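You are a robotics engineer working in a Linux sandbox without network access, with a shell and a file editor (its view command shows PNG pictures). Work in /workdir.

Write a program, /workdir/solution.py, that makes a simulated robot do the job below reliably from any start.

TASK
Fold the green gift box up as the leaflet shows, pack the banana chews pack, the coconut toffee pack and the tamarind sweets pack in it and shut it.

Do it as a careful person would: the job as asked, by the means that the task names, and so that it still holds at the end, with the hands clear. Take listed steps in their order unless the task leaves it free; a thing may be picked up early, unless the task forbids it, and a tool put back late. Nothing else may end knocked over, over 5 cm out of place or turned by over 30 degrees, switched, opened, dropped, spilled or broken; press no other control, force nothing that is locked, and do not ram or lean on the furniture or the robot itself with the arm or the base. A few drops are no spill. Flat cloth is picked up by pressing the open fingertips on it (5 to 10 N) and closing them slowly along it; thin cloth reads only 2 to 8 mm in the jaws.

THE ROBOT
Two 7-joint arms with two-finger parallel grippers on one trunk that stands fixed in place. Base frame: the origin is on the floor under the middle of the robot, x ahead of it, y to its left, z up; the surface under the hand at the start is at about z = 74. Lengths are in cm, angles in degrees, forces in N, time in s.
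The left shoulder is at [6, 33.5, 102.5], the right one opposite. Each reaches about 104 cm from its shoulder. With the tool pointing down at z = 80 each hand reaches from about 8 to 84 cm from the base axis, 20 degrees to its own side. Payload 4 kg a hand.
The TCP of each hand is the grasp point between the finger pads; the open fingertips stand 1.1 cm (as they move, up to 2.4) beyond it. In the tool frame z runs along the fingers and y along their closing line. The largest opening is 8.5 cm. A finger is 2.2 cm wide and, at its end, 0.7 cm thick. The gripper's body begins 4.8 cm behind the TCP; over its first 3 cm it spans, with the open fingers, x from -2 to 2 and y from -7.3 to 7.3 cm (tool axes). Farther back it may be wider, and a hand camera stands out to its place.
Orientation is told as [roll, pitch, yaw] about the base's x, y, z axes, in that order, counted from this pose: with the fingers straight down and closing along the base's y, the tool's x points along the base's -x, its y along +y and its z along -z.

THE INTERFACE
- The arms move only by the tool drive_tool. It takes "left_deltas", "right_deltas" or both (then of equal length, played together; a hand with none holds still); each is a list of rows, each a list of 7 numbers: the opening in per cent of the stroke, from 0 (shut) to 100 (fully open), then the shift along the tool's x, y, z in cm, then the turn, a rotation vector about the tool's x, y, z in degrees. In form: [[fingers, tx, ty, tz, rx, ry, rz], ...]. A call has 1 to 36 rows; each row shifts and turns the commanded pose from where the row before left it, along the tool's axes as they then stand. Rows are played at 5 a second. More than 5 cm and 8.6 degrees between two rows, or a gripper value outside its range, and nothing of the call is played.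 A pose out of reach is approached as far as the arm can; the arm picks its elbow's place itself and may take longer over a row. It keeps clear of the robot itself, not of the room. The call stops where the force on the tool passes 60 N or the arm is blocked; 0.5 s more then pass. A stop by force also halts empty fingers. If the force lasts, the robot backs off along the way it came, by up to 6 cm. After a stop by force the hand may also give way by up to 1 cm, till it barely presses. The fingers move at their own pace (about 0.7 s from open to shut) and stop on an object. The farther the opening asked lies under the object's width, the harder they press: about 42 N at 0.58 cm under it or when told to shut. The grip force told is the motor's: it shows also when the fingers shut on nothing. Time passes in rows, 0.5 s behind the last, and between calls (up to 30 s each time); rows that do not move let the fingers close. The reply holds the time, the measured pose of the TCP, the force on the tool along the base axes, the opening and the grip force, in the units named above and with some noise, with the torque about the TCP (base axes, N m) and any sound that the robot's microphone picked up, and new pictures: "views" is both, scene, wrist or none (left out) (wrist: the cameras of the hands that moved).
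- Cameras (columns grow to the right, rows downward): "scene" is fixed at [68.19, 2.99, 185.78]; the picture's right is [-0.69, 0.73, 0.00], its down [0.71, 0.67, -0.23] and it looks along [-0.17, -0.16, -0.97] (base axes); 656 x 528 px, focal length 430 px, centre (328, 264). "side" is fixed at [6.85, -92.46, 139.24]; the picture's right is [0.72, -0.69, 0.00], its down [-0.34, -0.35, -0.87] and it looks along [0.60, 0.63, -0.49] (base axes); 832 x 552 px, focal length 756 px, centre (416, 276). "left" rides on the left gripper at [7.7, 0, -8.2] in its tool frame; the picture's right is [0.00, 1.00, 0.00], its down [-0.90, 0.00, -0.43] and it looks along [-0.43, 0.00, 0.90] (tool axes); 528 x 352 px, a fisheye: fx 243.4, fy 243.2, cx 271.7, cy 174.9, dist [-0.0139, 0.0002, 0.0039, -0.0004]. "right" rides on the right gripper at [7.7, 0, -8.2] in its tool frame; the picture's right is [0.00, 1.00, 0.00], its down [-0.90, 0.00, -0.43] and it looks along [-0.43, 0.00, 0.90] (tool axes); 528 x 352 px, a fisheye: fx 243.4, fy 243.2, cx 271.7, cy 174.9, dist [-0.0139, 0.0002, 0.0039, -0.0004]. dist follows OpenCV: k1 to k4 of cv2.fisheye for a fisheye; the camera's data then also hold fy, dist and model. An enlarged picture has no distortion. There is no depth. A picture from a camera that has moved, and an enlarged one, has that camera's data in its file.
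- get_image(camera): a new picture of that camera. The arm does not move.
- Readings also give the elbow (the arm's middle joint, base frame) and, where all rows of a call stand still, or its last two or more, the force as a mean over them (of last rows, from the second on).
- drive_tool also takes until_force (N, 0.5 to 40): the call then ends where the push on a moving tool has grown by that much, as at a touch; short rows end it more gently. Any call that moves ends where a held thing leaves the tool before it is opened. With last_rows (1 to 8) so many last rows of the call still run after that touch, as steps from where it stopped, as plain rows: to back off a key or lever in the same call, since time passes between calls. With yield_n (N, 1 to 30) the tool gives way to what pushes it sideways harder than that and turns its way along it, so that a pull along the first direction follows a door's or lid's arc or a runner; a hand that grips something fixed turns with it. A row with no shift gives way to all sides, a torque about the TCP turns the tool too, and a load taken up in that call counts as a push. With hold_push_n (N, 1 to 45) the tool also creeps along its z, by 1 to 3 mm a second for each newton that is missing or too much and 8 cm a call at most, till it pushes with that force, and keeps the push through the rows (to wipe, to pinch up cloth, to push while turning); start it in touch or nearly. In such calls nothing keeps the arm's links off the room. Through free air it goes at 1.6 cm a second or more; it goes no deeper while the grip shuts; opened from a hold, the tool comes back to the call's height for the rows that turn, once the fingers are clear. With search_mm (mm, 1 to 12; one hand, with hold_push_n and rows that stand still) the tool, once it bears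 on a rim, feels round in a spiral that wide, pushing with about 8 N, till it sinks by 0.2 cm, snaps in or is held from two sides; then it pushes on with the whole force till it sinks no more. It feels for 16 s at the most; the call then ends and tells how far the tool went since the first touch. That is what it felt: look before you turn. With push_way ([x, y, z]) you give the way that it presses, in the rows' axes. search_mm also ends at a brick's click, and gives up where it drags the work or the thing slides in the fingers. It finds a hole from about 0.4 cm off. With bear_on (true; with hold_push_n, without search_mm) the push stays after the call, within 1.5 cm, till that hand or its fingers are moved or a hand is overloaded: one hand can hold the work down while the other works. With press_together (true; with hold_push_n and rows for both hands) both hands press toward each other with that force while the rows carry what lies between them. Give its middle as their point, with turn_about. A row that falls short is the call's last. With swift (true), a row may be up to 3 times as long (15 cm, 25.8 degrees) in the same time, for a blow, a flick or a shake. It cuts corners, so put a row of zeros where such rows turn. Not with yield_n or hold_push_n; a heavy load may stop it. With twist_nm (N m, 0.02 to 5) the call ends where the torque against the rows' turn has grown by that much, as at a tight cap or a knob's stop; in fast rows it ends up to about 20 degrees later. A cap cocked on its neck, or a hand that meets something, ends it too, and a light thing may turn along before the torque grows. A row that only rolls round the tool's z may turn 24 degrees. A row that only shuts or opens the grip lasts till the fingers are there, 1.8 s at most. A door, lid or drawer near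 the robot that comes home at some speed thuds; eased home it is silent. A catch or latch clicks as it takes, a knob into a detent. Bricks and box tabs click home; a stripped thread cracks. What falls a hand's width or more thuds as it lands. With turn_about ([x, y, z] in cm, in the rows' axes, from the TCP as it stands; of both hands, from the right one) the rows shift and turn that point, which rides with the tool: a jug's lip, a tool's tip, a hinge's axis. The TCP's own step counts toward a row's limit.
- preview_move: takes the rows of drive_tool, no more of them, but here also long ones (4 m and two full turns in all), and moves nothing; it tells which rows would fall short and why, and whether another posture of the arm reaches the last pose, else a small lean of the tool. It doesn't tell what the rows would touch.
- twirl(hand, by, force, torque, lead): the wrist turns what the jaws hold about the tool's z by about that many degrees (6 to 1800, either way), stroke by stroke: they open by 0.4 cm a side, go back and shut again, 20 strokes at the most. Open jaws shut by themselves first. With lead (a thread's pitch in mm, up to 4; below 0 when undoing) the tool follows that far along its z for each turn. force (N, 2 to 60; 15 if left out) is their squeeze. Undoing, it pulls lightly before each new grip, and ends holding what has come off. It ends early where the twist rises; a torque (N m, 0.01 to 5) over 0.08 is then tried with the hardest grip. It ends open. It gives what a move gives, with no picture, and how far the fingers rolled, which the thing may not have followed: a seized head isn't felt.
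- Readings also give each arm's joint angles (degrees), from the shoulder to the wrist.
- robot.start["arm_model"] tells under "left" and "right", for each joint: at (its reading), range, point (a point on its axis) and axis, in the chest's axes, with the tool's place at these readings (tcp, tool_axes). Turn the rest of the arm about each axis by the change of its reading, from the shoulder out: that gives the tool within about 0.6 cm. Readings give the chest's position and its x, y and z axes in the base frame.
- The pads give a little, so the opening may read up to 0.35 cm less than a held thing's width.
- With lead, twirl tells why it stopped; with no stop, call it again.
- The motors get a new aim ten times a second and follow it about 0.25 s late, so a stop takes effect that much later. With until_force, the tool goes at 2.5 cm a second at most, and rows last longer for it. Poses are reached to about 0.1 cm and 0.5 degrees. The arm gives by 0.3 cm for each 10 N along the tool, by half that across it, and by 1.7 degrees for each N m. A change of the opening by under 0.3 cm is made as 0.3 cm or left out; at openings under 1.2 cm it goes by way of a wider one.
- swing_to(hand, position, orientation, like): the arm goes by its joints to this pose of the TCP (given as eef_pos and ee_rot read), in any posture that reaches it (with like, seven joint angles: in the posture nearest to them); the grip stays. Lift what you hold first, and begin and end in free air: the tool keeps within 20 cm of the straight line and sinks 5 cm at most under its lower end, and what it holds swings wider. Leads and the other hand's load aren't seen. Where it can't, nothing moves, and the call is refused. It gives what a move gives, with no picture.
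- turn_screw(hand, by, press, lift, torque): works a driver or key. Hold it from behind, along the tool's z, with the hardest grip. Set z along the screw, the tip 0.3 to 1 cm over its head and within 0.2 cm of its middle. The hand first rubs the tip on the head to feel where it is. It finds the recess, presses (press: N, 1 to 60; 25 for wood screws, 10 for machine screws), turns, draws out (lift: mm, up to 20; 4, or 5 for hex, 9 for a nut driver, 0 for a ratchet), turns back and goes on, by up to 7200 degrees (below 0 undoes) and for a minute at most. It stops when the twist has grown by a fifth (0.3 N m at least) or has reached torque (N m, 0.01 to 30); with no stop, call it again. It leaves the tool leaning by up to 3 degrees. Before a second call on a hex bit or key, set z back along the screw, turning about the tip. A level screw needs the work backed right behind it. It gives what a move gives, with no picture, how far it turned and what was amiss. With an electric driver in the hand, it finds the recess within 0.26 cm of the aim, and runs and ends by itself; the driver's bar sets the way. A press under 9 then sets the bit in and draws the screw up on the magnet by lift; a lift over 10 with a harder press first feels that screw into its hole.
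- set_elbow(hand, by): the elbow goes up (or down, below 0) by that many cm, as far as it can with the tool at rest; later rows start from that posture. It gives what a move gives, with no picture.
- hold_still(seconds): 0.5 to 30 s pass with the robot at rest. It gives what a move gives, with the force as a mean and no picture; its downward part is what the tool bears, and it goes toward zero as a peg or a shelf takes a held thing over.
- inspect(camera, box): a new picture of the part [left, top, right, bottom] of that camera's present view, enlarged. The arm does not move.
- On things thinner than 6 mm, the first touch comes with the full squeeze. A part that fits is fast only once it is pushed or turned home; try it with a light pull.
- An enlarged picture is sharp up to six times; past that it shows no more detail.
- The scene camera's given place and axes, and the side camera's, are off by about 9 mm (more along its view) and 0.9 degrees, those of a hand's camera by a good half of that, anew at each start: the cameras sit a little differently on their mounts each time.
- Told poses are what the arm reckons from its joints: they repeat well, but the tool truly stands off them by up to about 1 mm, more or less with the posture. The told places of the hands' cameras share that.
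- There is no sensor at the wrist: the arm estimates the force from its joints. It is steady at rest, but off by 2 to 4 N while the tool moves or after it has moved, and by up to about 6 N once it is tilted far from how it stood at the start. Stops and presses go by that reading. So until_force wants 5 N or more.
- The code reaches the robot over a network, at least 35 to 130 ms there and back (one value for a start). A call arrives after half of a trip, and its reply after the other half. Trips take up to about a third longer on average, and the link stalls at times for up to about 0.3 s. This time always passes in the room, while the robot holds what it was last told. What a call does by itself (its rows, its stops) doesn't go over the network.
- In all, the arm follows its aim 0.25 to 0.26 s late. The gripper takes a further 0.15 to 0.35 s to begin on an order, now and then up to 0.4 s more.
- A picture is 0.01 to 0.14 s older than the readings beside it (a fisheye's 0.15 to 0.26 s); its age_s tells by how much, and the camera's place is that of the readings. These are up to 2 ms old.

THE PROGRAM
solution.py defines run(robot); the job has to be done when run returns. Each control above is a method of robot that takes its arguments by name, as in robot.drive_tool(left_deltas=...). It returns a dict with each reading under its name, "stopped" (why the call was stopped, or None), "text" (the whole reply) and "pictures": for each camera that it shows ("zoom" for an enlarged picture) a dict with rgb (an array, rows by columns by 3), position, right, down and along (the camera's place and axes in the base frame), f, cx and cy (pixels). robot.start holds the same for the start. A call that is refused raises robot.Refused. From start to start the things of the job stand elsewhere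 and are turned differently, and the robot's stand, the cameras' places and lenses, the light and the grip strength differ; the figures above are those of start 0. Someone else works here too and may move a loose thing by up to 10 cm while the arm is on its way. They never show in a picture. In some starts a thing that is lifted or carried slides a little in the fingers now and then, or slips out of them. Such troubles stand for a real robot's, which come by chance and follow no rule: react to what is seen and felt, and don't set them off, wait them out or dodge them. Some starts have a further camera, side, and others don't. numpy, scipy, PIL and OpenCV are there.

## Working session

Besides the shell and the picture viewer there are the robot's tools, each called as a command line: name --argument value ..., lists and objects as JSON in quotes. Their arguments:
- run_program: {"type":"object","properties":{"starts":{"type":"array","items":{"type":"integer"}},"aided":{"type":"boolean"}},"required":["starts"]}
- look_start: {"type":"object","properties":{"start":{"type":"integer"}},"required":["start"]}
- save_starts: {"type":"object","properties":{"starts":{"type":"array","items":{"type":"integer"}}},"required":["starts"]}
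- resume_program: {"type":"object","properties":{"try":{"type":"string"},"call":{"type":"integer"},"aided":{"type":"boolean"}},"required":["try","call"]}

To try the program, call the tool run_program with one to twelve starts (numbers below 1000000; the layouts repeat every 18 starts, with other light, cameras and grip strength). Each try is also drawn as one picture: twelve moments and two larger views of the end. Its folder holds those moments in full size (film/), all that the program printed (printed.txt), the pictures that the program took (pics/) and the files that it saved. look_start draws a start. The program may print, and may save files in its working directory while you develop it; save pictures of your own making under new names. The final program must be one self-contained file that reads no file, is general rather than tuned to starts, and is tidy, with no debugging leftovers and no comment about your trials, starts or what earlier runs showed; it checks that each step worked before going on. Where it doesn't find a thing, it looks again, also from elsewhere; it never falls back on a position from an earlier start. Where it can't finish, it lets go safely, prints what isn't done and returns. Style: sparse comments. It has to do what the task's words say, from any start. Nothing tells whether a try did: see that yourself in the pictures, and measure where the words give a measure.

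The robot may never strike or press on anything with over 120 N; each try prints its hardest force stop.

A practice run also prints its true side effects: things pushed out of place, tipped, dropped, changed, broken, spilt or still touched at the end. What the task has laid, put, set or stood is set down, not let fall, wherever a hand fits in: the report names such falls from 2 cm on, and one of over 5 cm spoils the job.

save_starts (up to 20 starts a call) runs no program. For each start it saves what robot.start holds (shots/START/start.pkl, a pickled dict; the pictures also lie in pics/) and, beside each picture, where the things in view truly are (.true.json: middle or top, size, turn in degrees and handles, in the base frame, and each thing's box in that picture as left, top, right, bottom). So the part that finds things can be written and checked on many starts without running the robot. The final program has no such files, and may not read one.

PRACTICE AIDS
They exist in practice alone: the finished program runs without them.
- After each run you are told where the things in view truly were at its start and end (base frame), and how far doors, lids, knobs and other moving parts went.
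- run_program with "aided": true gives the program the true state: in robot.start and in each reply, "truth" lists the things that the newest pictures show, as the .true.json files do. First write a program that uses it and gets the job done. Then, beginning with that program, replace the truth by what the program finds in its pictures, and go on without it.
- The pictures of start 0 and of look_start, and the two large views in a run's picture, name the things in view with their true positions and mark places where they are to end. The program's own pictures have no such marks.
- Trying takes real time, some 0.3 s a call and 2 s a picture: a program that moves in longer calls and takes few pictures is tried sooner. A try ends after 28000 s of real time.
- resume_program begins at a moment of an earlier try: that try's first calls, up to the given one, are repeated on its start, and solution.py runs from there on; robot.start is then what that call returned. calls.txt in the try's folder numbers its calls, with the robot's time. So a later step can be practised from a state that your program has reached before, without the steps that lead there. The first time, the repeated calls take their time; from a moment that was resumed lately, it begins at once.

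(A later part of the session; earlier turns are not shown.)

resume_program --try "053_start103" --call 321 --aided true

```text
start 103: the program ran to its end; ended at 994 s after 78 calls; force stops 0; side effects: none; picture: runs/070_start103/film.png
truly, at the start (base frame, cm): green gift box middle [59.4, 6.3, 74.1], turned -167.0 degrees; banana chews pack middle [48.5, 34.7, 75.1], turned 81.0 degrees; green gift box inside top [59.5, 5.9, 74.3], turned -167.0 degrees; coconut toffee pack middle [63.2, 29.0, 75.1], turned -90.0 degrees; tamarind sweets pack middle [42.9, -30.5, 75.1], turned -167.0 degrees; green gift box right back ear middle [48.5, -6.3, 74.1], turned to 0.0 degrees (shut 90.0, open 0.0); green gift box front wall middle [57.2, 15.9, 74.1], turned to 0.0 degrees (shut 90.0, open 0.0); green gift box right lid wing middle [52.1, -15.7, 74.1], turned to 0.0 degrees (shut 90.0, open 0.0); green gift box right wall top middle [42.2, 2.3, 74.1], turned to 0.0 degrees (shut 90.0, open 0.0); green gift box right outer wall middle [45.7, 3.1, 74.1], turned to 0.0 degrees (shut 90.0, open 0.0); green gift box right inner wall middle [38.7, 1.5, 74.1], turned to 0.0 degrees (shut 90.0, open 0.0); green gift box right front ear middle [44.0, 12.8, 74.1], turned to -0.0 degrees (shut 90.0, open 0.0); green gift box left front ear middle [70.3, 18.9, 74.1], turned to -0.0 degrees (shut 90.0, open 0.0); green gift box back wall middle [61.7, -3.3, 74.1], turned to -0.0 degrees (shut 90.0, open 0.0); green gift box lid middle [63.9, -12.8, 74.1], turned to 0.0 degrees (shut 90.0, open 0.0); green gift box tuck flap middle [66.0, -22.0, 74.1], turned to -0.0 degrees (shut 90.0, open 0.0)
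truly, at the end (base frame, cm): coconut toffee pack middle [54.4, 5.6, 75.4], turned -1.0 degrees; tamarind sweets pack middle [54.8, 11.8, 75.4], turned 180.0 degrees; green gift box left wall top middle [53.8, 22.3, 80.6], turned to 91.9 degrees (shut 90.0, open 0.0); green gift box right wall top middle [53.8, 1.2, 80.7], turned to 83.5 degrees (shut 90.0, open 0.0); green gift box left outer wall middle [53.8, 22.6, 77.4], turned to 89.6 degrees (shut 90.0, open 0.0); green gift box right outer wall middle [53.8, 0.9, 77.4], turned to 89.6 degrees (shut 90.0, open 0.0); green gift box left lid wing middle [53.8, 21.3, 78.0], turned to 92.3 degrees (shut 90.0, open 0.0); green gift box left inner wall middle [53.8, 21.9, 77.4], turned to 87.4 degrees (shut 90.0, open 0.0); green gift box right inner wall middle [53.8, 1.6, 77.5], turned to 95.8 degrees (shut 90.0, open 0.0); green gift box right lid wing middle [53.8, 2.2, 78.0], turned to 94.2 degrees (shut 90.0, open 0.0); green gift box lid middle [53.9, 11.7, 80.4], turned to 90.9 degrees (shut 90.0, open 0.0); green gift box front wall middle [47.1, 11.7, 77.4], turned to 89.2 degrees (shut 90.0, open 0.0); green gift box tuck flap middle [47.4, 11.7, 77.3], turned to 88.8 degrees (shut 90.0, open 0.0); green gift box back wall middle [60.4, 11.7, 77.4], turned to 91.2 degrees (shut 90.0, open 0.0)
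truly, parts that move: green gift box right back ear turns from 90 (shut) to 0 (open) degrees: 0 at the start, 0 to 89.6 on the way, 89.6 at the end; green gift box front wall turns from 90 (shut) to 0 (open) degrees: 0 at the start, 0 to 90.3 on the way, 89.2 at the end; green gift box right lid wing turns from 90 (shut) to 0 (open) degrees: 0 at the start, 0 to 94.3 on the way, 94.2 at the end; green gift box right wall top turns from 90 (shut) to 0 (open) degrees: 0 at the start, 0 to 83.7 on the way, 83.5 at the end; green gift box right outer wall turns from 90 (shut) to 0 (open) degrees: 0 at the start, 0 to 89.6 on the way, 89.6 at the end; green gift box right inner wall turns from 90 (shut) to 0 (open) degrees: 0 at the start, 0 to 95.8 on the way, 95.8 at the end; green gift box right front ear turns from 90 (shut) to 0 (open) degrees: -0 at the start, -0 to 89.6 on the way, 89.6 at the end; green gift box left front ear turns from 90 (shut) to 0 (open) degrees: -0 at the start, -0 to 89.6 on the way, 89.6 at the end
```

```bash
cd /workdir; d=$(ls -d runs/* | tail -1); echo $d; grep -vE "^ +(File|self|~|try|if not|\^)|^$" $d/log.txt | cut -c1-130 | head -50
```

```text
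runs/070_start103
resumed 321 800.1 801.1
{'banana chews pack': ([54.9, 17.6, 75.4], 1.0, 0), 'coconut toffee pack': ([54.5, 5.4, 75.4], -2.0, 0), 'tamarind sweets pack': (
TROUBLE the tamarind pack slipped out
#325 trouble: l[-22.0 -4.1 16.9] F[4 1 -1] g8.51[-33 35 -50 97 30 62 154] r[-0.0 0.4 9.4] F[-1 -3 3] g4.13[32 61 -31 46 28 78 125]
   #329>> right hand out of reach, approached as far as the arm can: row 6 (row 6: joint 3, 4, 5, 6 at its end (1 is at the should
#335 LOOK t857 [54.1 11.5 -90.3] q0.91 box[-0.1 -0.1 0.0] LID-28/-28
#338 felt: r[-0.0 -4.5 12.6] F[-1 -0 1] g4.13[28 73 -73 32 54 103 119] box[-0.1 -0.1 0.1] 
#341 felt: r[-0.1 -8.9 12.6] F[-0 -1 1] g4.13[24 59 -68 79 70 79 83] box[-0.1 -0.1 0.0] 
#348 LOOK t883 [54.1 11.5 -90.5] q0.91 box[-0.1 -0.1 0.1] LID-28/-28
#348 tamarind 0.77 [51.8 12.2 180.0] err[-0.0 0.1 1.0]
   in box [ -0.7  -2.3 270.5]
#353 tamarind 0.82 [54.4 11.3 179.0] err[0.1 -0.1 0.0]
#356 gripped: l[-0.0 0.2 1.9] F[-1 3 6] g4.61 box[-0.1 -0.1 0.1] 
#359 tamarind 0.58 [53.9 11.5 180.0] err[-0.5 -0.0 1.0]
#360 down: l[-0.1 1.0 1.9] F[0 1 6] g4.61 box[-0.1 -0.1 0.1] 
#368 LOOK t920 [54.1 11.6 -90.3] q0.91 box[-0.0 -0.1 0.0] LID-28/-28
#368 tamarind 0.81 [54.9 11.4 180.0] err[-0.1 -0.2 1.0]
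   in box [  0.2   0.8 270.3]
#374 LOOK t926 [54.1 11.6 -90.3] q0.91 box[-0.0 -0.1 -0.0] LID-28/-28
#374 banana 0.64 [54.8 17.2 -1.0] err[-0.1 -0.3 -2.0]
   in box [-5.7  0.6 89.3]
#380 LOOK t933 [54.1 11.6 -90.3] q0.92 box[-0.0 -0.1 -0.0] LID-28/-28
#380 coconut 0.74 [54.6 5.3 -2.0] err[0.1 -0.1 0.0]
   in box [ 6.2  0.6 88.3]
#380 STEP stand the lid up
#388 LOOK t953 [53.9 11.6 -89.8] q0.92 box[-0.0 -0.1 -0.2] LID-4/-6
#389 STEP shut the lid
   #391>> stopped in row 33 (left hand): the held thing left the tool; the commanded pose is now the measured one
#392 low: l[-0.0 -3.2 8.4] F[4 5 1] g5.04[7 30 -18 120 18 7 54] box[-0.0 0.2 -0.2] LID71 TK113
#393 shut: l[-0.0 -5.0 6.6] F[1 -1 2] g6.88 box[-0.1 -0.1 -0.2] FW89 LID91 TK89
#399 LOOK t994 [53.9 11.7 -89.8] q1.00 box[-0.0 -0.1 -0.2] LID106/91 TK90/89
```

```bash
cd /workdir; cp dev/job.py dev/old/job_071.py; dev/mk; python3 dev/mock.py 2>&1 | tail -5
```

```text
 561s stand: [-41  35 -63 105  35  62 146] [  5  32 -36  95  21  60 132]
 578s stand: [-10  14 -58 107  35  54 116] [  2  45 -41  53  18  84 147]
 592s low:
 595s shut:
 615s stand: left j7=158 [-32  27 -45 105  23  57 158] [  3  33 -40  94  24  61 130]
```

run_program --starts '[120,121,122,123,124,125,126,127,128,129,130,131]' --aided true

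```text
start 120: the program ran to its end; ended at 960 s after 412 calls; force stops 0; side effects: none; picture: runs/071_start120/film.png
truly, at the start (base frame, cm): green gift box middle [48.5, -6.3, 74.1], turned 150.0 degrees; banana chews pack middle [36.1, 22.0, 75.1], turned 22.0 degrees; green gift box inside top [48.3, -6.7, 74.3], turned 150.0 degrees; coconut toffee pack middle [54.2, 37.4, 75.1], turned 18.0 degrees; tamarind sweets pack middle [49.3, -42.4, 75.1], turned -149.0 degrees; green gift box left lid wing middle [49.0, -29.5, 74.1], turned to 0.0 degrees (shut 90.0, open 0.0); green gift box left back ear middle [55.2, -21.6, 74.1], turned to 0.0 degrees (shut 90.0, open 0.0); green gift box lid middle [38.6, -23.3, 74.1], turned to 0.0 degrees (shut 90.0, open 0.0); green gift box back wall middle [43.5, -14.9, 74.1], turned to -0.0 degrees (shut 90.0, open 0.0); green gift box tuck flap middle [33.8, -31.4, 74.1], turned to -0.0 degrees (shut 90.0, open 0.0); green gift box left outer wall middle [60.7, -13.5, 74.1], turned to 0.0 degrees (shut 90.0, open 0.0); green gift box right front ear middle [41.9, 8.9, 74.1], turned to -0.0 degrees (shut 90.0, open 0.0); green gift box left wall top middle [63.8, -15.3, 74.1], turned to 0.0 degrees (shut 90.0, open 0.0); green gift box left inner wall middle [66.8, -17.1, 74.1], turned to 0.0 degrees (shut 90.0, open 0.0); green gift box front wall middle [53.5, 2.2, 74.1], turned to 0.0 degrees (shut 90.0, open 0.0); green gift box right lid wing middle [28.0, -17.2, 74.1], turned to 0.0 degrees (shut 90.0, open 0.0)
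truly, at the end (base frame, cm): green gift box middle [53.8, 11.8, 74.1], turned -91.0 degrees; banana chews pack middle [54.5, 18.2, 75.4], turned 0.0 degrees; green gift box inside top [54.2, 11.8, 74.3], turned -91.0 degrees; coconut toffee pack middle [54.4, 5.6, 75.4], turned -2.0 degrees; tamarind sweets pack middle [54.5, 12.0, 75.4], turned 0.0 degrees; green gift box left wall top middle [53.9, 22.3, 80.6], turned to 91.1 degrees (shut 90.0, open 0.0); green gift box right wall top middle [53.6, 1.3, 80.7], turned to 84.8 degrees (shut 90.0, open 0.0); green gift box left front ear middle [50.2, 22.4, 77.3], turned to 89.6 degrees (shut 90.0, open 0.0); green gift box right front ear middle [49.9, 1.3, 77.3], turned to 89.6 degrees (shut 90.0, open 0.0); green gift box left outer wall middle [53.9, 22.7, 77.4], turned to 89.6 degrees (shut 90.0, open 0.0); green gift box right outer wall middle [53.6, 1.0, 77.4], turned to 89.6 degrees (shut 90.0, open 0.0); green gift box left lid wing middle [53.9, 21.4, 78.0], turned to 92.7 degrees (shut 90.0, open 0.0); green gift box right lid wing middle [53.6, 2.2, 78.0], turned to 91.0 degrees (shut 90.0, open 0.0); green gift box left inner wall middle [53.9, 22.0, 77.4], turned to 88.3 degrees (shut 90.0, open 0.0); green gift box right inner wall middle [53.6, 1.7, 77.5], turned to 94.5 degrees (shut 90.0, open 0.0); green gift box left back ear middle [57.5, 22.3, 77.2], turned to 89.6 degrees (shut 90.0, open 0.0)
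truly, parts that move: green gift box left lid wing turns from 90 (shut) to 0 (open) degrees: 0 at the start, -19.1 to 161.6 on the way, 92.7 at the end; green gift box left back ear turns from 90 (shut) to 0 (open) degrees: 0 at the start, -52.3 to 149.5 on the way, 89.6 at the end; green gift box lid turns from 90 (shut) to 0 (open) degrees: 0 at the start, -52.9 to 90.9 on the way, 90.9 at the end; green gift box back wall turns from 90 (shut) to 0 (open) degrees: -0 at the start, -0 to 153.1 on the way, 91.2 at the end; green gift box tuck flap turns from 90 (shut) to 0 (open) degrees: -0 at the start, -0 to 134.9 on the way, 88.8 at the end; green gift box left outer wall turns from 90 (shut) to 0 (open) degrees: 0 at the start, -0.1 to 90.5 on the way, 89.6 at the end; green gift box right front ear turns from 90 (shut) to 0 (open) degrees: -0 at the start, -34.7 to 154.8 on the way, 89.6 at the end; green gift box left wall top turns from 90 (shut) to 0 (open) degrees: 0 at the start, 0 to 92.9 on the way, 91.1 at the end

start 121: the program ran to its end; ended at 984 s after 386 calls; force stops 0; side effects: none; picture: runs/071_start121/film.png
truly, at the start (base frame, cm): green gift box middle [59.4, 6.3, 74.1], turned -167.0 degrees; banana chews pack middle [48.5, 34.7, 75.1], turned 81.0 degrees; green gift box inside top [59.5, 5.9, 74.3], turned -167.0 degrees; coconut toffee pack middle [63.1, 29.1, 75.1], turned -89.0 degrees; tamarind sweets pack middle [43.0, -30.5, 75.1], turned -167.0 degrees; green gift box right lid wing middle [52.1, -15.7, 74.1], turned to 0.0 degrees (shut 90.0, open 0.0); green gift box right back ear middle [48.5, -6.3, 74.1], turned to 0.0 degrees (shut 90.0, open 0.0); green gift box lid middle [63.9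, -12.8, 74.1], turned to 0.0 degrees (shut 90.0, open 0.0); green gift box back wall middle [61.7, -3.3, 74.1], turned to -0.0 degrees (shut 90.0, open 0.0); green gift box tuck flap middle [66.0, -21.9, 74.1], turned to -0.0 degrees (shut 90.0, open 0.0); green gift box right outer wall middle [45.7, 3.1, 74.1], turned to 0.0 degrees (shut 90.0, open 0.0); green gift box right wall top middle [42.2, 2.3, 74.1], turned to 0.0 degrees (shut 90.0, open 0.0); green gift box right inner wall middle [38.7, 1.5, 74.1], turned to 0.0 degrees (shut 90.0, open 0.0); green gift box front wall middle [57.2, 16.0, 74.1], turned to 0.0 degrees (shut 90.0, open 0.0); green gift box left lid wing middle [75.7, -10.2, 74.1], turned to 0.0 degrees (shut 90.0, open 0.0); green gift box left front ear middle [70.3, 18.9, 74.1], turned to -0.0 degrees (shut 90.0, open 0.0)
truly, at the end (base frame, cm): green gift box middle [52.4, 12.8, 74.1], turned -91.0 degrees; banana chews pack middle [53.0, 19.2, 75.4], turned -1.0 degrees; green gift box inside top [52.8, 12.8, 74.3], turned -91.0 degrees; coconut toffee pack middle [52.8, 6.8, 75.4], turned -2.0 degrees; tamarind sweets pack middle [52.9, 13.0, 75.4], turned 179.0 degrees; green gift box right wall top middle [52.2, 2.3, 80.7], turned to 88.9 degrees (shut 90.0, open 0.0); green gift box left wall top middle [52.5, 23.3, 80.6], turned to 91.4 degrees (shut 90.0, open 0.0); green gift box right front ear middle [48.5, 2.4, 77.3], turned to 89.6 degrees (shut 90.0, open 0.0); green gift box right outer wall middle [52.2, 2.0, 77.4], turned to 89.6 degrees (shut 90.0, open 0.0); green gift box left front ear middle [48.8, 23.4, 77.3], turned to 89.6 degrees (shut 90.0, open 0.0); green gift box left outer wall middle [52.5, 23.7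, 77.4], turned to 89.6 degrees (shut 90.0, open 0.0); green gift box right lid wing middle [52.2, 3.1, 78.0], turned to 90.4 degrees (shut 90.0, open 0.0); green gift box right inner wall middle [52.2, 2.7, 77.5], turned to 90.4 degrees (shut 90.0, open 0.0); green gift box left inner wall middle [52.5, 23.0, 77.4], turned to 87.9 degrees (shut 90.0, open 0.0); green gift box left lid wing middle [52.5, 22.3, 78.0], turned to 96.0 degrees (shut 90.0, open 0.0); green gift box right back ear middle [55.8, 2.3, 77.2], turned to 89.6 degrees (shut 90.0, open 0.0)
truly, parts that move: green gift box right lid wing turns from 90 (shut) to 0 (open) degrees: 0 at the start, -0.6 to 153.7 on the way, 90.4 at the end; green gift box right back ear turns from 90 (shut) to 0 (open) degrees: 0 at the start, -29.5 to 153.4 on the way, 89.6 at the end; green gift box lid turns from 90 (shut) to 0 (open) degrees: 0 at the start, -51.3 to 90.8 on the way, 90.8 at the end; green gift box back wall turns from 90 (shut) to 0 (open) degrees: -0 at the start, -0 to 153.5 on the way, 91.2 at the end; green gift box tuck flap turns from 90 (shut) to 0 (open) degrees: -0 at the start, -0 to 134.4 on the way, 88.8 at the end; green gift box right outer wall turns from 90 (shut) to 0 (open) degrees: 0 at the start, -0.1 to 90.5 on the way, 89.6 at the end; green gift box right wall top turns from 90 (shut) to 0 (open) degrees: 0 at the start, 0 to 92.3 on the way, 88.9 at the end; green gift box right inner wall turns from 90 (shut) to 0 (open) degrees: 0 at the start, 0 to 136.7 on the way, 90.4 at the end

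start 122: the program ran to its end; ended at 888 s after 358 calls; force stops 0; side effects: none; picture: runs/071_start122/film.png
truly, at the start (base frame, cm): green gift box middle [57.8, -11.0, 74.1], turned -91.0 degrees; banana chews pack middle [46.4, 11.7, 75.1], turned 180.0 degrees; green gift box inside top [58.2, -11.0, 74.3], turned -91.0 degrees; coconut toffee pack middle [33.2, 26.9, 75.1], turned -94.0 degrees; tamarind sweets pack middle [51.6, -45.1, 75.1], turned 2.0 degrees; green gift box left inner wall middle [58.0, 10.2, 74.1], turned to 0.0 degrees (shut 90.0, open 0.0); green gift box left wall top middle [58.0, 6.7, 74.1], turned to 0.0 degrees (shut 90.0, open 0.0); green gift box left outer wall middle [57.9, 3.1, 74.1], turned to 0.0 degrees (shut 90.0, open 0.0); green gift box left front ear middle [48.1, 2.6, 74.1], turned to -0.0 degrees (shut 90.0, open 0.0); green gift box right inner wall middle [57.6, -32.2, 74.1], turned to 0.0 degrees (shut 90.0, open 0.0); green gift box right wall top middle [57.6, -28.7, 74.1], turned to 0.0 degrees (shut 90.0, open 0.0); green gift box left back ear middle [67.7, 2.4, 74.1], turned to 0.0 degrees (shut 90.0, open 0.0); green gift box right outer wall middle [57.7, -25.1, 74.1], turned to 0.0 degrees (shut 90.0, open 0.0); green gift box right front ear middle [47.9, -24.4, 74.1], turned to -0.0 degrees (shut 90.0, open 0.0); green gift box front wall middle [47.9, -10.9, 74.1], turned to 0.0 degrees (shut 90.0, open 0.0); green gift box right back ear middle [67.4, -24.6, 74.1], turned to 0.0 degrees (shut 90.0, open 0.0)
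truly, at the end (base frame, cm): green gift box middle [53.2, 12.5, 74.1], turned -90.0 degrees; banana chews pack middle [53.5, 19.1, 75.4], turned -179.0 degrees; green gift box inside top [53.6, 12.5, 74.3], turned -90.0 degrees; coconut toffee pack middle [53.6, 6.2, 75.4], turned 179.0 degrees; tamarind sweets pack middle [53.7, 12.6, 75.4], turned 0.0 degrees; green gift box left wall top middle [53.1, 23.1, 80.7], turned to 89.9 degrees (shut 90.0, open 0.0); green gift box right wall top middle [53.2, 2.0, 80.7], turned to 84.6 degrees (shut 90.0, open 0.0); green gift box left front ear middle [49.4, 23.0, 77.3], turned to 89.6 degrees (shut 90.0, open 0.0); green gift box left outer wall middle [53.1, 23.4, 77.4], turned to 89.6 degrees (shut 90.0, open 0.0); green gift box right front ear middle [49.5, 2.0, 77.3], turned to 89.6 degrees (shut 90.0, open 0.0); green gift box right outer wall middle [53.2, 1.7, 77.4], turned to 89.6 degrees (shut 90.0, open 0.0); green gift box left lid wing middle [53.0, 22.1, 78.0], turned to 94.2 degrees (shut 90.0, open 0.0); green gift box left inner wall middle [53.1, 22.7, 77.4], turned to 89.4 degrees (shut 90.0, open 0.0); green gift box right lid wing middle [53.2, 2.9, 78.0], turned to 91.5 degrees (shut 90.0, open 0.0); green gift box right inner wall middle [53.2, 2.4, 77.5], turned to 94.8 degrees (shut 90.0, open 0.0); green gift box left back ear middle [56.7, 23.1, 77.2], turned to 89.6 degrees (shut 90.0, open 0.0)
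truly, parts that move: green gift box left inner wall turns from 90 (shut) to 0 (open) degrees: 0 at the start, 0 to 134.5 on the way, 89.4 at the end; green gift box left wall top turns from 90 (shut) to 0 (open) degrees: 0 at the start, 0 to 91.7 on the way, 89.9 at the end; green gift box left outer wall turns from 90 (shut) to 0 (open) degrees: 0 at the start, -0.1 to 90.5 on the way, 89.6 at the end; green gift box left front ear turns from 90 (shut) to 0 (open) degrees: -0 at the start, -27.5 to 153.9 on the way, 89.6 at the end; green gift box right inner wall turns from 90 (shut) to 0 (open) degrees: 0 at the start, -0.1 to 136.6 on the way, 94.8 at the end; green gift box right wall top turns from 90 (shut) to 0 (open) degrees: 0 at the start, 0 to 87.8 on the way, 84.6 at the end; green gift box left back ear turns from 90 (shut) to 0 (open) degrees: 0 at the start, -27.9 to 151 on the way, 89.6 at the end; green gift box right outer wall turns from 90 (shut) to 0 (open) degrees: 0 at the start, -0.1 to 90.5 on the way, 89.6 at the end

start 123: the program ran to its end; ended at 904 s after 348 calls; force stops 0; side effects: none; picture: runs/071_start123/film.png
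truly, at the start (base frame, cm): green gift box middle [55.8, -4.1, 74.1], turned -83.0 degrees; banana chews pack middle [51.6, 26.6, 75.1], turned -165.0 degrees; green gift box inside top [56.2, -4.0, 74.3], turned -83.0 degrees; coconut toffee pack middle [67.8, 18.0, 75.1], turned 160.0 degrees; tamarind sweets pack middle [41.0, -54.3, 75.1], turned -26.0 degrees; green gift box left front ear middle [44.5, 8.2, 74.1], turned to -0.0 degrees (shut 90.0, open 0.0); green gift box left wall top middle [53.7, 13.5, 74.1], turned to 0.0 degrees (shut 90.0, open 0.0); green gift box left outer wall middle [54.1, 10.0, 74.1], turned to 0.0 degrees (shut 90.0, open 0.0); green gift box left inner wall middle [53.3, 17.0, 74.1], turned to 0.0 degrees (shut 90.0, open 0.0); green gift box right front ear middle [47.6, -18.6, 74.1], turned to -0.0 degrees (shut 90.0, open 0.0); green gift box right inner wall middle [58.2, -25.1, 74.1], turned to 0.0 degrees (shut 90.0, open 0.0); green gift box right wall top middle [57.8, -21.6, 74.1], turned to 0.0 degrees (shut 90.0, open 0.0); green gift box front wall middle [45.9, -5.2, 74.1], turned to 0.0 degrees (shut 90.0, open 0.0); green gift box right outer wall middle [57.4, -18.1, 74.1], turned to 0.0 degrees (shut 90.0, open 0.0); green gift box left back ear middle [63.9, 10.5, 74.1], turned to 0.0 degrees (shut 90.0, open 0.0); green gift box right back ear middle [67.0, -16.3, 74.1], turned to 0.0 degrees (shut 90.0, open 0.0)
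truly, at the end (base frame, cm): green gift box middle [54.3, 13.0, 74.1], turned -92.0 degrees; banana chews pack middle [55.0, 19.7, 75.4], turned 179.0 degrees; green gift box inside top [54.7, 13.0, 74.3], turned -92.0 degrees; coconut toffee pack middle [54.6, 6.7, 75.4], turned 178.0 degrees; tamarind sweets pack middle [54.7, 13.1, 75.4], turned -2.0 degrees; green gift box left wall top middle [54.7, 23.5, 80.6], turned to 92.5 degrees (shut 90.0, open 0.0); green gift box right wall top middle [54.0, 2.5, 80.7], turned to 85.9 degrees (shut 90.0, open 0.0); green gift box left front ear middle [51.0, 23.6, 77.3], turned to 89.6 degrees (shut 90.0, open 0.0); green gift box right front ear middle [50.3, 2.6, 77.3], turned to 89.6 degrees (shut 90.0, open 0.0); green gift box left outer wall middle [54.7, 23.9, 77.4], turned to 89.6 degrees (shut 90.0, open 0.0); green gift box right outer wall middle [53.9, 2.2, 77.4], turned to 89.6 degrees (shut 90.0, open 0.0); green gift box right lid wing middle [54.0, 3.4, 78.0], turned to 91.7 degrees (shut 90.0, open 0.0); green gift box left lid wing middle [54.6, 22.6, 78.0], turned to 93.7 degrees (shut 90.0, open 0.0); green gift box right inner wall middle [54.0, 2.9, 77.5], turned to 93.5 degrees (shut 90.0, open 0.0); green gift box left inner wall middle [54.6, 23.1, 77.4], turned to 86.8 degrees (shut 90.0, open 0.0); green gift box left back ear middle [58.2, 23.4, 77.2], turned to 89.6 degrees (shut 90.0, open 0.0)
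truly, parts that move: green gift box left front ear turns from 90 (shut) to 0 (open) degrees: -0 at the start, -33.1 to 154.6 on the way, 89.6 at the end; green gift box left wall top turns from 90 (shut) to 0 (open) degrees: 0 at the start, 0 to 94.2 on the way, 92.5 at the end; green gift box left outer wall turns from 90 (shut) to 0 (open) degrees: 0 at the start, -0.1 to 90.5 on the way, 89.6 at the end; green gift box left inner wall turns from 90 (shut) to 0 (open) degrees: 0 at the start, 0 to 134.6 on the way, 86.8 at the end; green gift box right front ear turns from 90 (shut) to 0 (open) degrees: -0 at the start, -33.9 to 154.7 on the way, 89.6 at the end; green gift box right inner wall turns from 90 (shut) to 0 (open) degrees: 0 at the start, 0 to 135.3 on the way, 93.5 at the end; green gift box right wall top turns from 90 (shut) to 0 (open) degrees: 0 at the start, 0 to 88.8 on the way, 85.9 at the end; green gift box front wall turns from 90 (shut) to 0 (open) degrees: 0 at the start, 0 to 148.2 on the way, 89.2 at the end

start 124: the program ran to its end; ended at 884 s after 351 calls; force stops 0; side effects: none; picture: runs/071_start124/film.png
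truly, at the start (base frame, cm): green gift box middle [52.9, -4.0, 74.1], turned -69.0 degrees; banana chews pack middle [44.2, 39.0, 75.1], turned -81.0 degrees; green gift box inside top [53.2, -3.9, 74.3], turned -69.0 degrees; coconut toffee pack middle [56.3, 27.6, 75.1], turned 3.0 degrees; tamarind sweets pack middle [40.9, -32.8, 75.1], turned -10.0 degrees; green gift box front wall middle [43.6, -7.5, 74.1], turned to 0.0 degrees (shut 90.0, open 0.0); green gift box right front ear middle [48.6, -20.1, 74.1], turned to -0.0 degrees (shut 90.0, open 0.0); green gift box left inner wall middle [45.3, 15.8, 74.1], turned to 0.0 degrees (shut 90.0, open 0.0); green gift box left wall top middle [46.6, 12.5, 74.1], turned to 0.0 degrees (shut 90.0, open 0.0); green gift box right outer wall middle [57.9, -17.2, 74.1], turned to 0.0 degrees (shut 90.0, open 0.0); green gift box right wall top middle [59.2, -20.5, 74.1], turned to 0.0 degrees (shut 90.0, open 0.0); green gift box left outer wall middle [47.8, 9.2, 74.1], turned to 0.0 degrees (shut 90.0, open 0.0); green gift box left back ear middle [57.2, 12.1, 74.1], turned to 0.0 degrees (shut 90.0, open 0.0); green gift box right inner wall middle [60.4, -23.8, 74.1], turned to 0.0 degrees (shut 90.0, open 0.0); green gift box left front ear middle [38.9, 5.1, 74.1], turned to -0.0 degrees (shut 90.0, open 0.0); green gift box back wall middle [62.1, -0.5, 74.1], turned to -0.0 degrees (shut 90.0, open 0.0)
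truly, at the end (base frame, cm): green gift box middle [52.1, 10.8, 74.1], turned -90.0 degrees; banana chews pack middle [52.5, 17.5, 75.4], turned 0.0 degrees; green gift box inside top [52.5, 10.8, 74.3], turned -90.0 degrees; coconut toffee pack middle [53.1, 4.6, 75.4], turned -1.0 degrees; tamarind sweets pack middle [52.8, 11.0, 75.4], turned 1.0 degrees; green gift box right wall top middle [52.2, 0.3, 80.7], turned to 85.5 degrees (shut 90.0, open 0.0); green gift box left wall top middle [52.1, 21.3, 80.6], turned to 91.0 degrees (shut 90.0, open 0.0); green gift box right lid wing middle [51.7, 1.2, 79.8], turned to 91.7 degrees (shut 90.0, open 0.0); green gift box left lid wing middle [51.6, 20.3, 79.8], turned to 94.5 degrees (shut 90.0, open 0.0); green gift box right outer wall middle [52.2, 0.0, 77.4], turned to 89.6 degrees (shut 90.0, open 0.0); green gift box left outer wall middle [52.1, 21.7, 77.4], turned to 89.6 degrees (shut 90.0, open 0.0); green gift box left front ear middle [48.4, 21.3, 77.3], turned to 89.6 degrees (shut 90.0, open 0.0); green gift box right front ear middle [48.5, 0.3, 77.3], turned to 89.6 degrees (shut 90.0, open 0.0); green gift box right inner wall middle [52.2, 0.7, 77.5], turned to 93.8 degrees (shut 90.0, open 0.0); green gift box left inner wall middle [52.1, 21.0, 77.4], turned to 88.4 degrees (shut 90.0, open 0.0); green gift box right back ear middle [55.8, 0.3, 77.2], turned to 89.6 degrees (shut 90.0, open 0.0)
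truly, parts that move: green gift box front wall turns from 90 (shut) to 0 (open) degrees: 0 at the start, 0 to 147.2 on the way, 89.9 at the end; green gift box right front ear turns from 90 (shut) to 0 (open) degrees: -0 at the start, -34.2 to 154.5 on the way, 89.6 at the end; green gift box left inner wall turns from 90 (shut) to 0 (open) degrees: 0 at the start, 0 to 133.6 on the way, 88.4 at the end; green gift box left wall top turns from 90 (shut) to 0 (open) degrees: 0 at the start, 0 to 92.8 on the way, 91 at the end; green gift box right outer wall turns from 90 (shut) to 0 (open) degrees: 0 at the start, -0.1 to 90.5 on the way, 89.6 at the end; green gift box right wall top turns from 90 (shut) to 0 (open) degrees: 0 at the start, 0 to 88.8 on the way, 85.5 at the end; green gift box left outer wall turns from 90 (shut) to 0 (open) degrees: 0 at the start, -0.1 to 90.5 on the way, 89.6 at the end; green gift box left back ear turns from 90 (shut) to 0 (open) degrees: 0 at the start, -27.9 to 149 on the way, 89.6 at the end

start 125: the program ran to its end; ended at 157 s after 57 calls; force stops 0; side effects: none; picture: runs/071_start125/film.png
truly, at the start (base frame, cm): green gift box middle [42.8, 3.1, 74.1], turned -76.0 degrees; banana chews pack middle [38.4, 38.4, 75.1], turned -168.0 degrees; green gift box inside top [43.2, 3.2, 74.3], turned -76.0 degrees; coconut toffee pack middle [55.9, 38.5, 75.1], turned -173.0 degrees; tamarind sweets pack middle [52.0, -31.2, 75.1], turned -71.0 degrees; green gift box right back ear middle [55.6, -7.6, 74.1], turned to 0.0 degrees (shut 90.0, open 0.0); green gift box right outer wall middle [46.2, -10.6, 74.1], turned to 0.0 degrees (shut 90.0, open 0.0); green gift box right wall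 top middle [47.1, -14.1, 74.1], turned to 0.0 degrees (shut 90.0, open 0.0); green gift box right inner wall middle [48.0, -17.5, 74.1], turned to 0.0 degrees (shut 90.0, open 0.0); green gift box right lid wing middle [64.9, -3.9, 74.1], turned to 0.0 degrees (shut 90.0, open 0.0); green gift box back wall middle [52.4, 5.5, 74.1], turned to -0.0 degrees (shut 90.0, open 0.0); green gift box right front ear middle [36.6, -12.4, 74.1], turned to -0.0 degrees (shut 90.0, open 0.0); green gift box lid middle [61.9, 7.9, 74.1], turned to -0.0 degrees (shut 90.0, open 0.0); green gift box front wall middle [33.2, 0.7, 74.1], turned to 0.0 degrees (shut 90.0, open 0.0); green gift box left lid wing middle [59.0, 19.7, 74.1], turned to 0.0 degrees (shut 90.0, open 0.0); green gift box tuck flap middle [71.0, 10.1, 74.1], turned to -0.0 degrees (shut 90.0, open 0.0)
truly, at the end (base frame, cm): green gift box middle [42.8, 3.1, 74.1], turned -76.0 degrees; banana chews pack middle [35.1, 38.0, 75.1], turned 180.0 degrees; green gift box inside top [43.2, 3.2, 74.3], turned -76.0 degrees; coconut toffee pack middle [59.8, 41.0, 75.1], turned -180.0 degrees; tamarind sweets pack middle [52.0, -31.2, 75.1], turned -71.0 degrees; green gift box left inner wall middle [37.7, 23.7, 74.1], turned to 0.0 degrees (shut 90.0, open 0.0); green gift box left wall top middle [38.5, 20.2, 74.1], turned to 0.0 degrees (shut 90.0, open 0.0); green gift box left outer wall middle [39.4, 16.8, 74.1], turned to 0.0 degrees (shut 90.0, open 0.0); green gift box left back ear middle [49.0, 18.5, 74.1], turned to 0.0 degrees (shut 90.0, open 0.0); green gift box left front ear middle [30.0, 13.8, 74.1], turned to -0.0 degrees (shut 90.0, open 0.0)
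truly, parts that move: green gift box right back ear turns from 90 (shut) to 0 (open) degrees: 0 at the start, 0 to 0 on the way, 0 at the end; green gift box right outer wall turns from 90 (shut) to 0 (open) degrees: 0 at the start, 0 to 0 on the way, 0 at the end; green gift box right wall top turns from 90 (shut) to 0 (open) degrees: 0 at the start, 0 to 0 on the way, 0 at the end; green gift box right inner wall turns from 90 (shut) to 0 (open) degrees: 0 at the start, 0 to 0 on the way, 0 at the end; green gift box right lid wing turns from 90 (shut) to 0 (open) degrees: 0 at the start, 0 to 0 on the way, 0 at the end; green gift box back wall turns from 90 (shut) to 0 (open) degrees: -0 at the start, -0 to -0 on the way, -0 at the end; green gift box right front ear turns from 90 (shut) to 0 (open) degrees: -0 at the start, -0 to -0 on the way, -0 at the end; green gift box lid turns from 90 (shut) to 0 (open) degrees: -0 at the start, -0 to -0 on the way, -0 at the end

start 126: the program ran to its end; ended at 1008 s after 421 calls; force stops 0; side effects: none; picture: runs/071_start126/film.png
truly, at the start (base frame, cm): green gift box middle [60.1, -3.7, 74.1], turned -122.0 degrees; banana chews pack middle [42.5, 9.1, 75.1], turned 123.0 degrees; green gift box inside top [60.4, -3.9, 74.3], turned -122.0 degrees; coconut toffee pack middle [59.3, 21.5, 75.1], turned -168.0 degrees; tamarind sweets pack middle [57.4, -33.4, 75.1], turned -169.0 degrees; green gift box right inner wall middle [49.0, -21.8, 74.1], turned to 0.0 degrees (shut 90.0, open 0.0); green gift box right wall top middle [50.8, -18.8, 74.1], turned to 0.0 degrees (shut 90.0, open 0.0); green gift box right outer wall middle [52.7, -15.7, 74.1], turned to 0.0 degrees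 (shut 90.0, open 0.0); green gift box left front ear middle [58.8, 12.9, 74.1], turned to -0.0 degrees (shut 90.0, open 0.0); green gift box right back ear middle [61.4, -20.3, 74.1], turned to 0.0 degrees (shut 90.0, open 0.0); green gift box right front ear middle [44.7, -10.1, 74.1], turned to -0.0 degrees (shut 90.0, open 0.0); green gift box front wall middle [51.7, 1.4, 74.1], turned to 0.0 degrees (shut 90.0, open 0.0); green gift box left outer wall middle [67.5, 8.3, 74.1], turned to 0.0 degrees (shut 90.0, open 0.0); green gift box left wall top middle [69.4, 11.3, 74.1], turned to 0.0 degrees (shut 90.0, open 0.0); green gift box left inner wall middle [71.2, 14.3, 74.1], turned to 0.0 degrees (shut 90.0, open 0.0); green gift box right lid wing middle [70.6, -24.4, 74.1], turned to 0.0 degrees (shut 90.0, open 0.0)
truly, at the end (base frame, cm): green gift box middle [53.4, 8.8, 74.1], turned -88.0 degrees; banana chews pack middle [53.9, 15.0, 75.4], turned 180.0 degrees; green gift box inside top [53.8, 8.8, 74.3], turned -88.0 degrees; coconut toffee pack middle [54.0, 2.5, 75.4], turned -179.0 degrees; tamarind sweets pack middle [53.8, 9.0, 75.4], turned -178.0 degrees; green gift box right wall top middle [53.7, -1.8, 80.7], turned to 84.9 degrees (shut 90.0, open 0.0); green gift box left wall top middle [53.1, 19.3, 80.6], turned to 92.6 degrees (shut 90.0, open 0.0); green gift box right front ear middle [50.0, -1.8, 77.3], turned to 89.6 degrees (shut 90.0, open 0.0); green gift box right outer wall middle [53.7, -2.1, 77.4], turned to 89.6 degrees (shut 90.0, open 0.0); green gift box left front ear middle [49.4, 19.2, 77.3], turned to 89.6 degrees (shut 90.0, open 0.0); green gift box left outer wall middle [53.1, 19.6, 77.4], turned to 89.6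 degrees (shut 90.0, open 0.0); green gift box right inner wall middle [53.7, -1.4, 77.5], turned to 94.5 degrees (shut 90.0, open 0.0); green gift box right lid wing middle [53.7, -0.8, 78.0], turned to 93.2 degrees (shut 90.0, open 0.0); green gift box left lid wing middle [53.1, 18.4, 78.0], turned to 91.4 degrees (shut 90.0, open 0.0); green gift box left inner wall middle [53.1, 18.9, 77.4], turned to 86.7 degrees (shut 90.0, open 0.0); green gift box right back ear middle [57.3, -1.6, 77.2], turned to 89.6 degrees (shut 90.0, open 0.0)
truly, parts that move: green gift box right inner wall turns from 90 (shut) to 0 (open) degrees: 0 at the start, 0 to 137.9 on the way, 94.5 at the end; green gift box right wall top turns from 90 (shut) to 0 (open) degrees: 0 at the start, 0 to 88.1 on the way, 84.9 at the end; green gift box right outer wall turns from 90 (shut) to 0 (open) degrees: 0 at the start, -0.1 to 90.5 on the way, 89.6 at the end; green gift box left front ear turns from 90 (shut) to 0 (open) degrees: -0 at the start, -29.7 to 153.4 on the way, 89.6 at the end; green gift box right back ear turns from 90 (shut) to 0 (open) degrees: 0 at the start, -29.6 to 152.8 on the way, 89.6 at the end; green gift box right front ear turns from 90 (shut) to 0 (open) degrees: -0 at the start, -34.8 to 151.9 on the way, 89.6 at the end; green gift box front wall turns from 90 (shut) to 0 (open) degrees: 0 at the start, 0 to 147.4 on the way, 89.3 at the end; green gift box left outer wall turns from 90 (shut) to 0 (open) degrees: 0 at the start, -0.1 to 90.5 on the way, 89.6 at the end

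start 127: the program ran to its end; ended at 855 s after 337 calls; force stops 0; side effects: none; picture: runs/071_start127/film.png
truly, at the start (base frame, cm): green gift box middle [43.2, 10.0, 74.1], turned -98.0 degrees; banana chews pack middle [37.1, 46.8, 75.1], turned 105.0 degrees; green gift box inside top [43.6, 9.9, 74.3], turned -98.0 degrees; coconut toffee pack middle [64.1, 25.0, 75.1], turned 10.0 degrees; tamarind sweets pack middle [50.2, -31.1, 75.1], turned -107.0 degrees; green gift box right outer wall middle [41.2, -4.0, 74.1], turned to 0.0 degrees (shut 90.0, open 0.0); green gift box right wall top middle [40.7, -7.5, 74.1], turned to 0.0 degrees (shut 90.0, open 0.0); green gift box right front ear middle [31.6, -2.0, 74.1], turned to -0.0 degrees (shut 90.0, open 0.0); green gift box right inner wall middle [40.2, -11.0, 74.1], turned to 0.0 degrees (shut 90.0, open 0.0); green gift box right back ear middle [51.0, -4.8, 74.1], turned to 0.0 degrees (shut 90.0, open 0.0); green gift box front wall middle [33.4, 11.4, 74.1], turned to 0.0 degrees (shut 90.0, open 0.0); green gift box left inner wall middle [46.2, 31.0, 74.1], turned to 0.0 degrees (shut 90.0, open 0.0); green gift box back wall middle [53.0, 8.6, 74.1], turned to -0.0 degrees (shut 90.0, open 0.0); green gift box left wall top middle [45.7, 27.5, 74.1], turned to 0.0 degrees (shut 90.0, open 0.0); green gift box right lid wing middle [61.1, -4.8, 74.1], turned to 0.0 degrees (shut 90.0, open 0.0); green gift box left outer wall middle [45.2, 23.9, 74.1], turned to 0.0 degrees (shut 90.0, open 0.0)
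truly, at the end (base frame, cm): green gift box middle [54.7, 12.3, 74.1], turned -92.0 degrees; banana chews pack middle [55.5, 18.9, 75.4], turned -2.0 degrees; green gift box inside top [55.1, 12.3, 74.3], turned -92.0 degrees; coconut toffee pack middle [55.1, 5.9, 75.4], turned -3.0 degrees; tamarind sweets pack middle [55.3, 12.3, 75.4], turned -2.0 degrees; green gift box right wall top middle [54.3, 1.8, 80.7], turned to 89.6 degrees (shut 90.0, open 0.0); green gift box left wall top middle [55.1, 22.8, 80.6], turned to 91.6 degrees (shut 90.0, open 0.0); green gift box right front ear middle [50.6, 1.9, 77.3], turned to 89.6 degrees (shut 90.0, open 0.0); green gift box left front ear middle [51.4, 22.9, 77.3], turned to 89.6 degrees (shut 90.0, open 0.0); green gift box right outer wall middle [54.3, 1.4, 77.4], turned to 89.6 degrees (shut 90.0, open 0.0); green gift box left outer wall middle [55.1, 23.1, 77.4], turned to 89.6 degrees (shut 90.0, open 0.0); green gift box left lid wing middle [55.0, 21.9, 78.0], turned to 92.8 degrees (shut 90.0, open 0.0); green gift box right lid wing middle [54.3, 2.8, 78.0], turned to 93.8 degrees (shut 90.0, open 0.0); green gift box right inner wall middle [54.3, 2.1, 77.5], turned to 89.8 degrees (shut 90.0, open 0.0); green gift box left inner wall middle [55.1, 22.4, 77.4], turned to 87.7 degrees (shut 90.0, open 0.0); green gift box left back ear middle [58.7, 22.6, 77.2], turned to 89.6 degrees (shut 90.0, open 0.0)
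truly, parts that move: green gift box right outer wall turns from 90 (shut) to 0 (open) degrees: 0 at the start, -0.1 to 90.5 on the way, 89.6 at the end; green gift box right wall top turns from 90 (shut) to 0 (open) degrees: 0 at the start, 0 to 92.6 on the way, 89.6 at the end; green gift box right front ear turns from 90 (shut) to 0 (open) degrees: -0 at the start, -34.2 to 153.5 on the way, 89.6 at the end; green gift box right inner wall turns from 90 (shut) to 0 (open) degrees: 0 at the start, -0.1 to 135.3 on the way, 89.8 at the end; green gift box right back ear turns from 90 (shut) to 0 (open) degrees: 0 at the start, -27.3 to 150.6 on the way, 89.6 at the end; green gift box front wall turns from 90 (shut) to 0 (open) degrees: 0 at the start, 0 to 147.9 on the way, 89.2 at the end; green gift box left inner wall turns from 90 (shut) to 0 (open) degrees: 0 at the start, 0 to 137.5 on the way, 87.7 at the end; green gift box back wall turns from 90 (shut) to 0 (open) degrees: -0 at the start, -0 to 152.6 on the way, 91.2 at the end

start 128: the program ran to its end; ended at 907 s after 383 calls; force stops 0; side effects: none; picture: runs/071_start128/film.png
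truly, at the start (base frame, cm): green gift box middle [51.1, -7.1, 74.1], turned -58.0 degrees; banana chews pack middle [39.6, 31.8, 75.1], turned -110.0 degrees; green gift box inside top [51.4, -6.8, 74.3], turned -58.0 degrees; coconut toffee pack middle [55.1, 26.9, 75.1], turned 166.0 degrees; tamarind sweets pack middle [50.9, -33.8, 75.1], turned -104.0 degrees; green gift box right front ear middle [50.0, -23.7, 74.1], turned to -0.0 degrees (shut 90.0, open 0.0); green gift box right outer wall middle [58.6, -19.0, 74.1], turned to 0.0 degrees (shut 90.0, open 0.0); green gift box left inner wall middle [39.8, 10.9, 74.1], turned to 0.0 degrees (shut 90.0, open 0.0); green gift box right wall top middle [60.5, -22.0, 74.1], turned to 0.0 degrees (shut 90.0, open 0.0); green gift box front wall middle [42.7, -12.3, 74.1], turned to 0.0 degrees (shut 90.0, open 0.0); green gift box left wall top middle [41.7, 7.9, 74.1], turned to 0.0 degrees (shut 90.0, open 0.0); green gift box right inner wall middle [62.4, -25.0, 74.1], turned to 0.0 degrees (shut 90.0, open 0.0); green gift box left back ear middle [52.2, 9.6, 74.1], turned to 0.0 degrees (shut 90.0, open 0.0); green gift box left outer wall middle [43.6, 4.9, 74.1], turned to 0.0 degrees (shut 90.0, open 0.0); green gift box right back ear middle [66.5, -13.3, 74.1], turned to 0.0 degrees (shut 90.0, open 0.0); green gift box left lid wing middle [61.4, 13.7, 74.1], turned to 0.0 degrees (shut 90.0, open 0.0)
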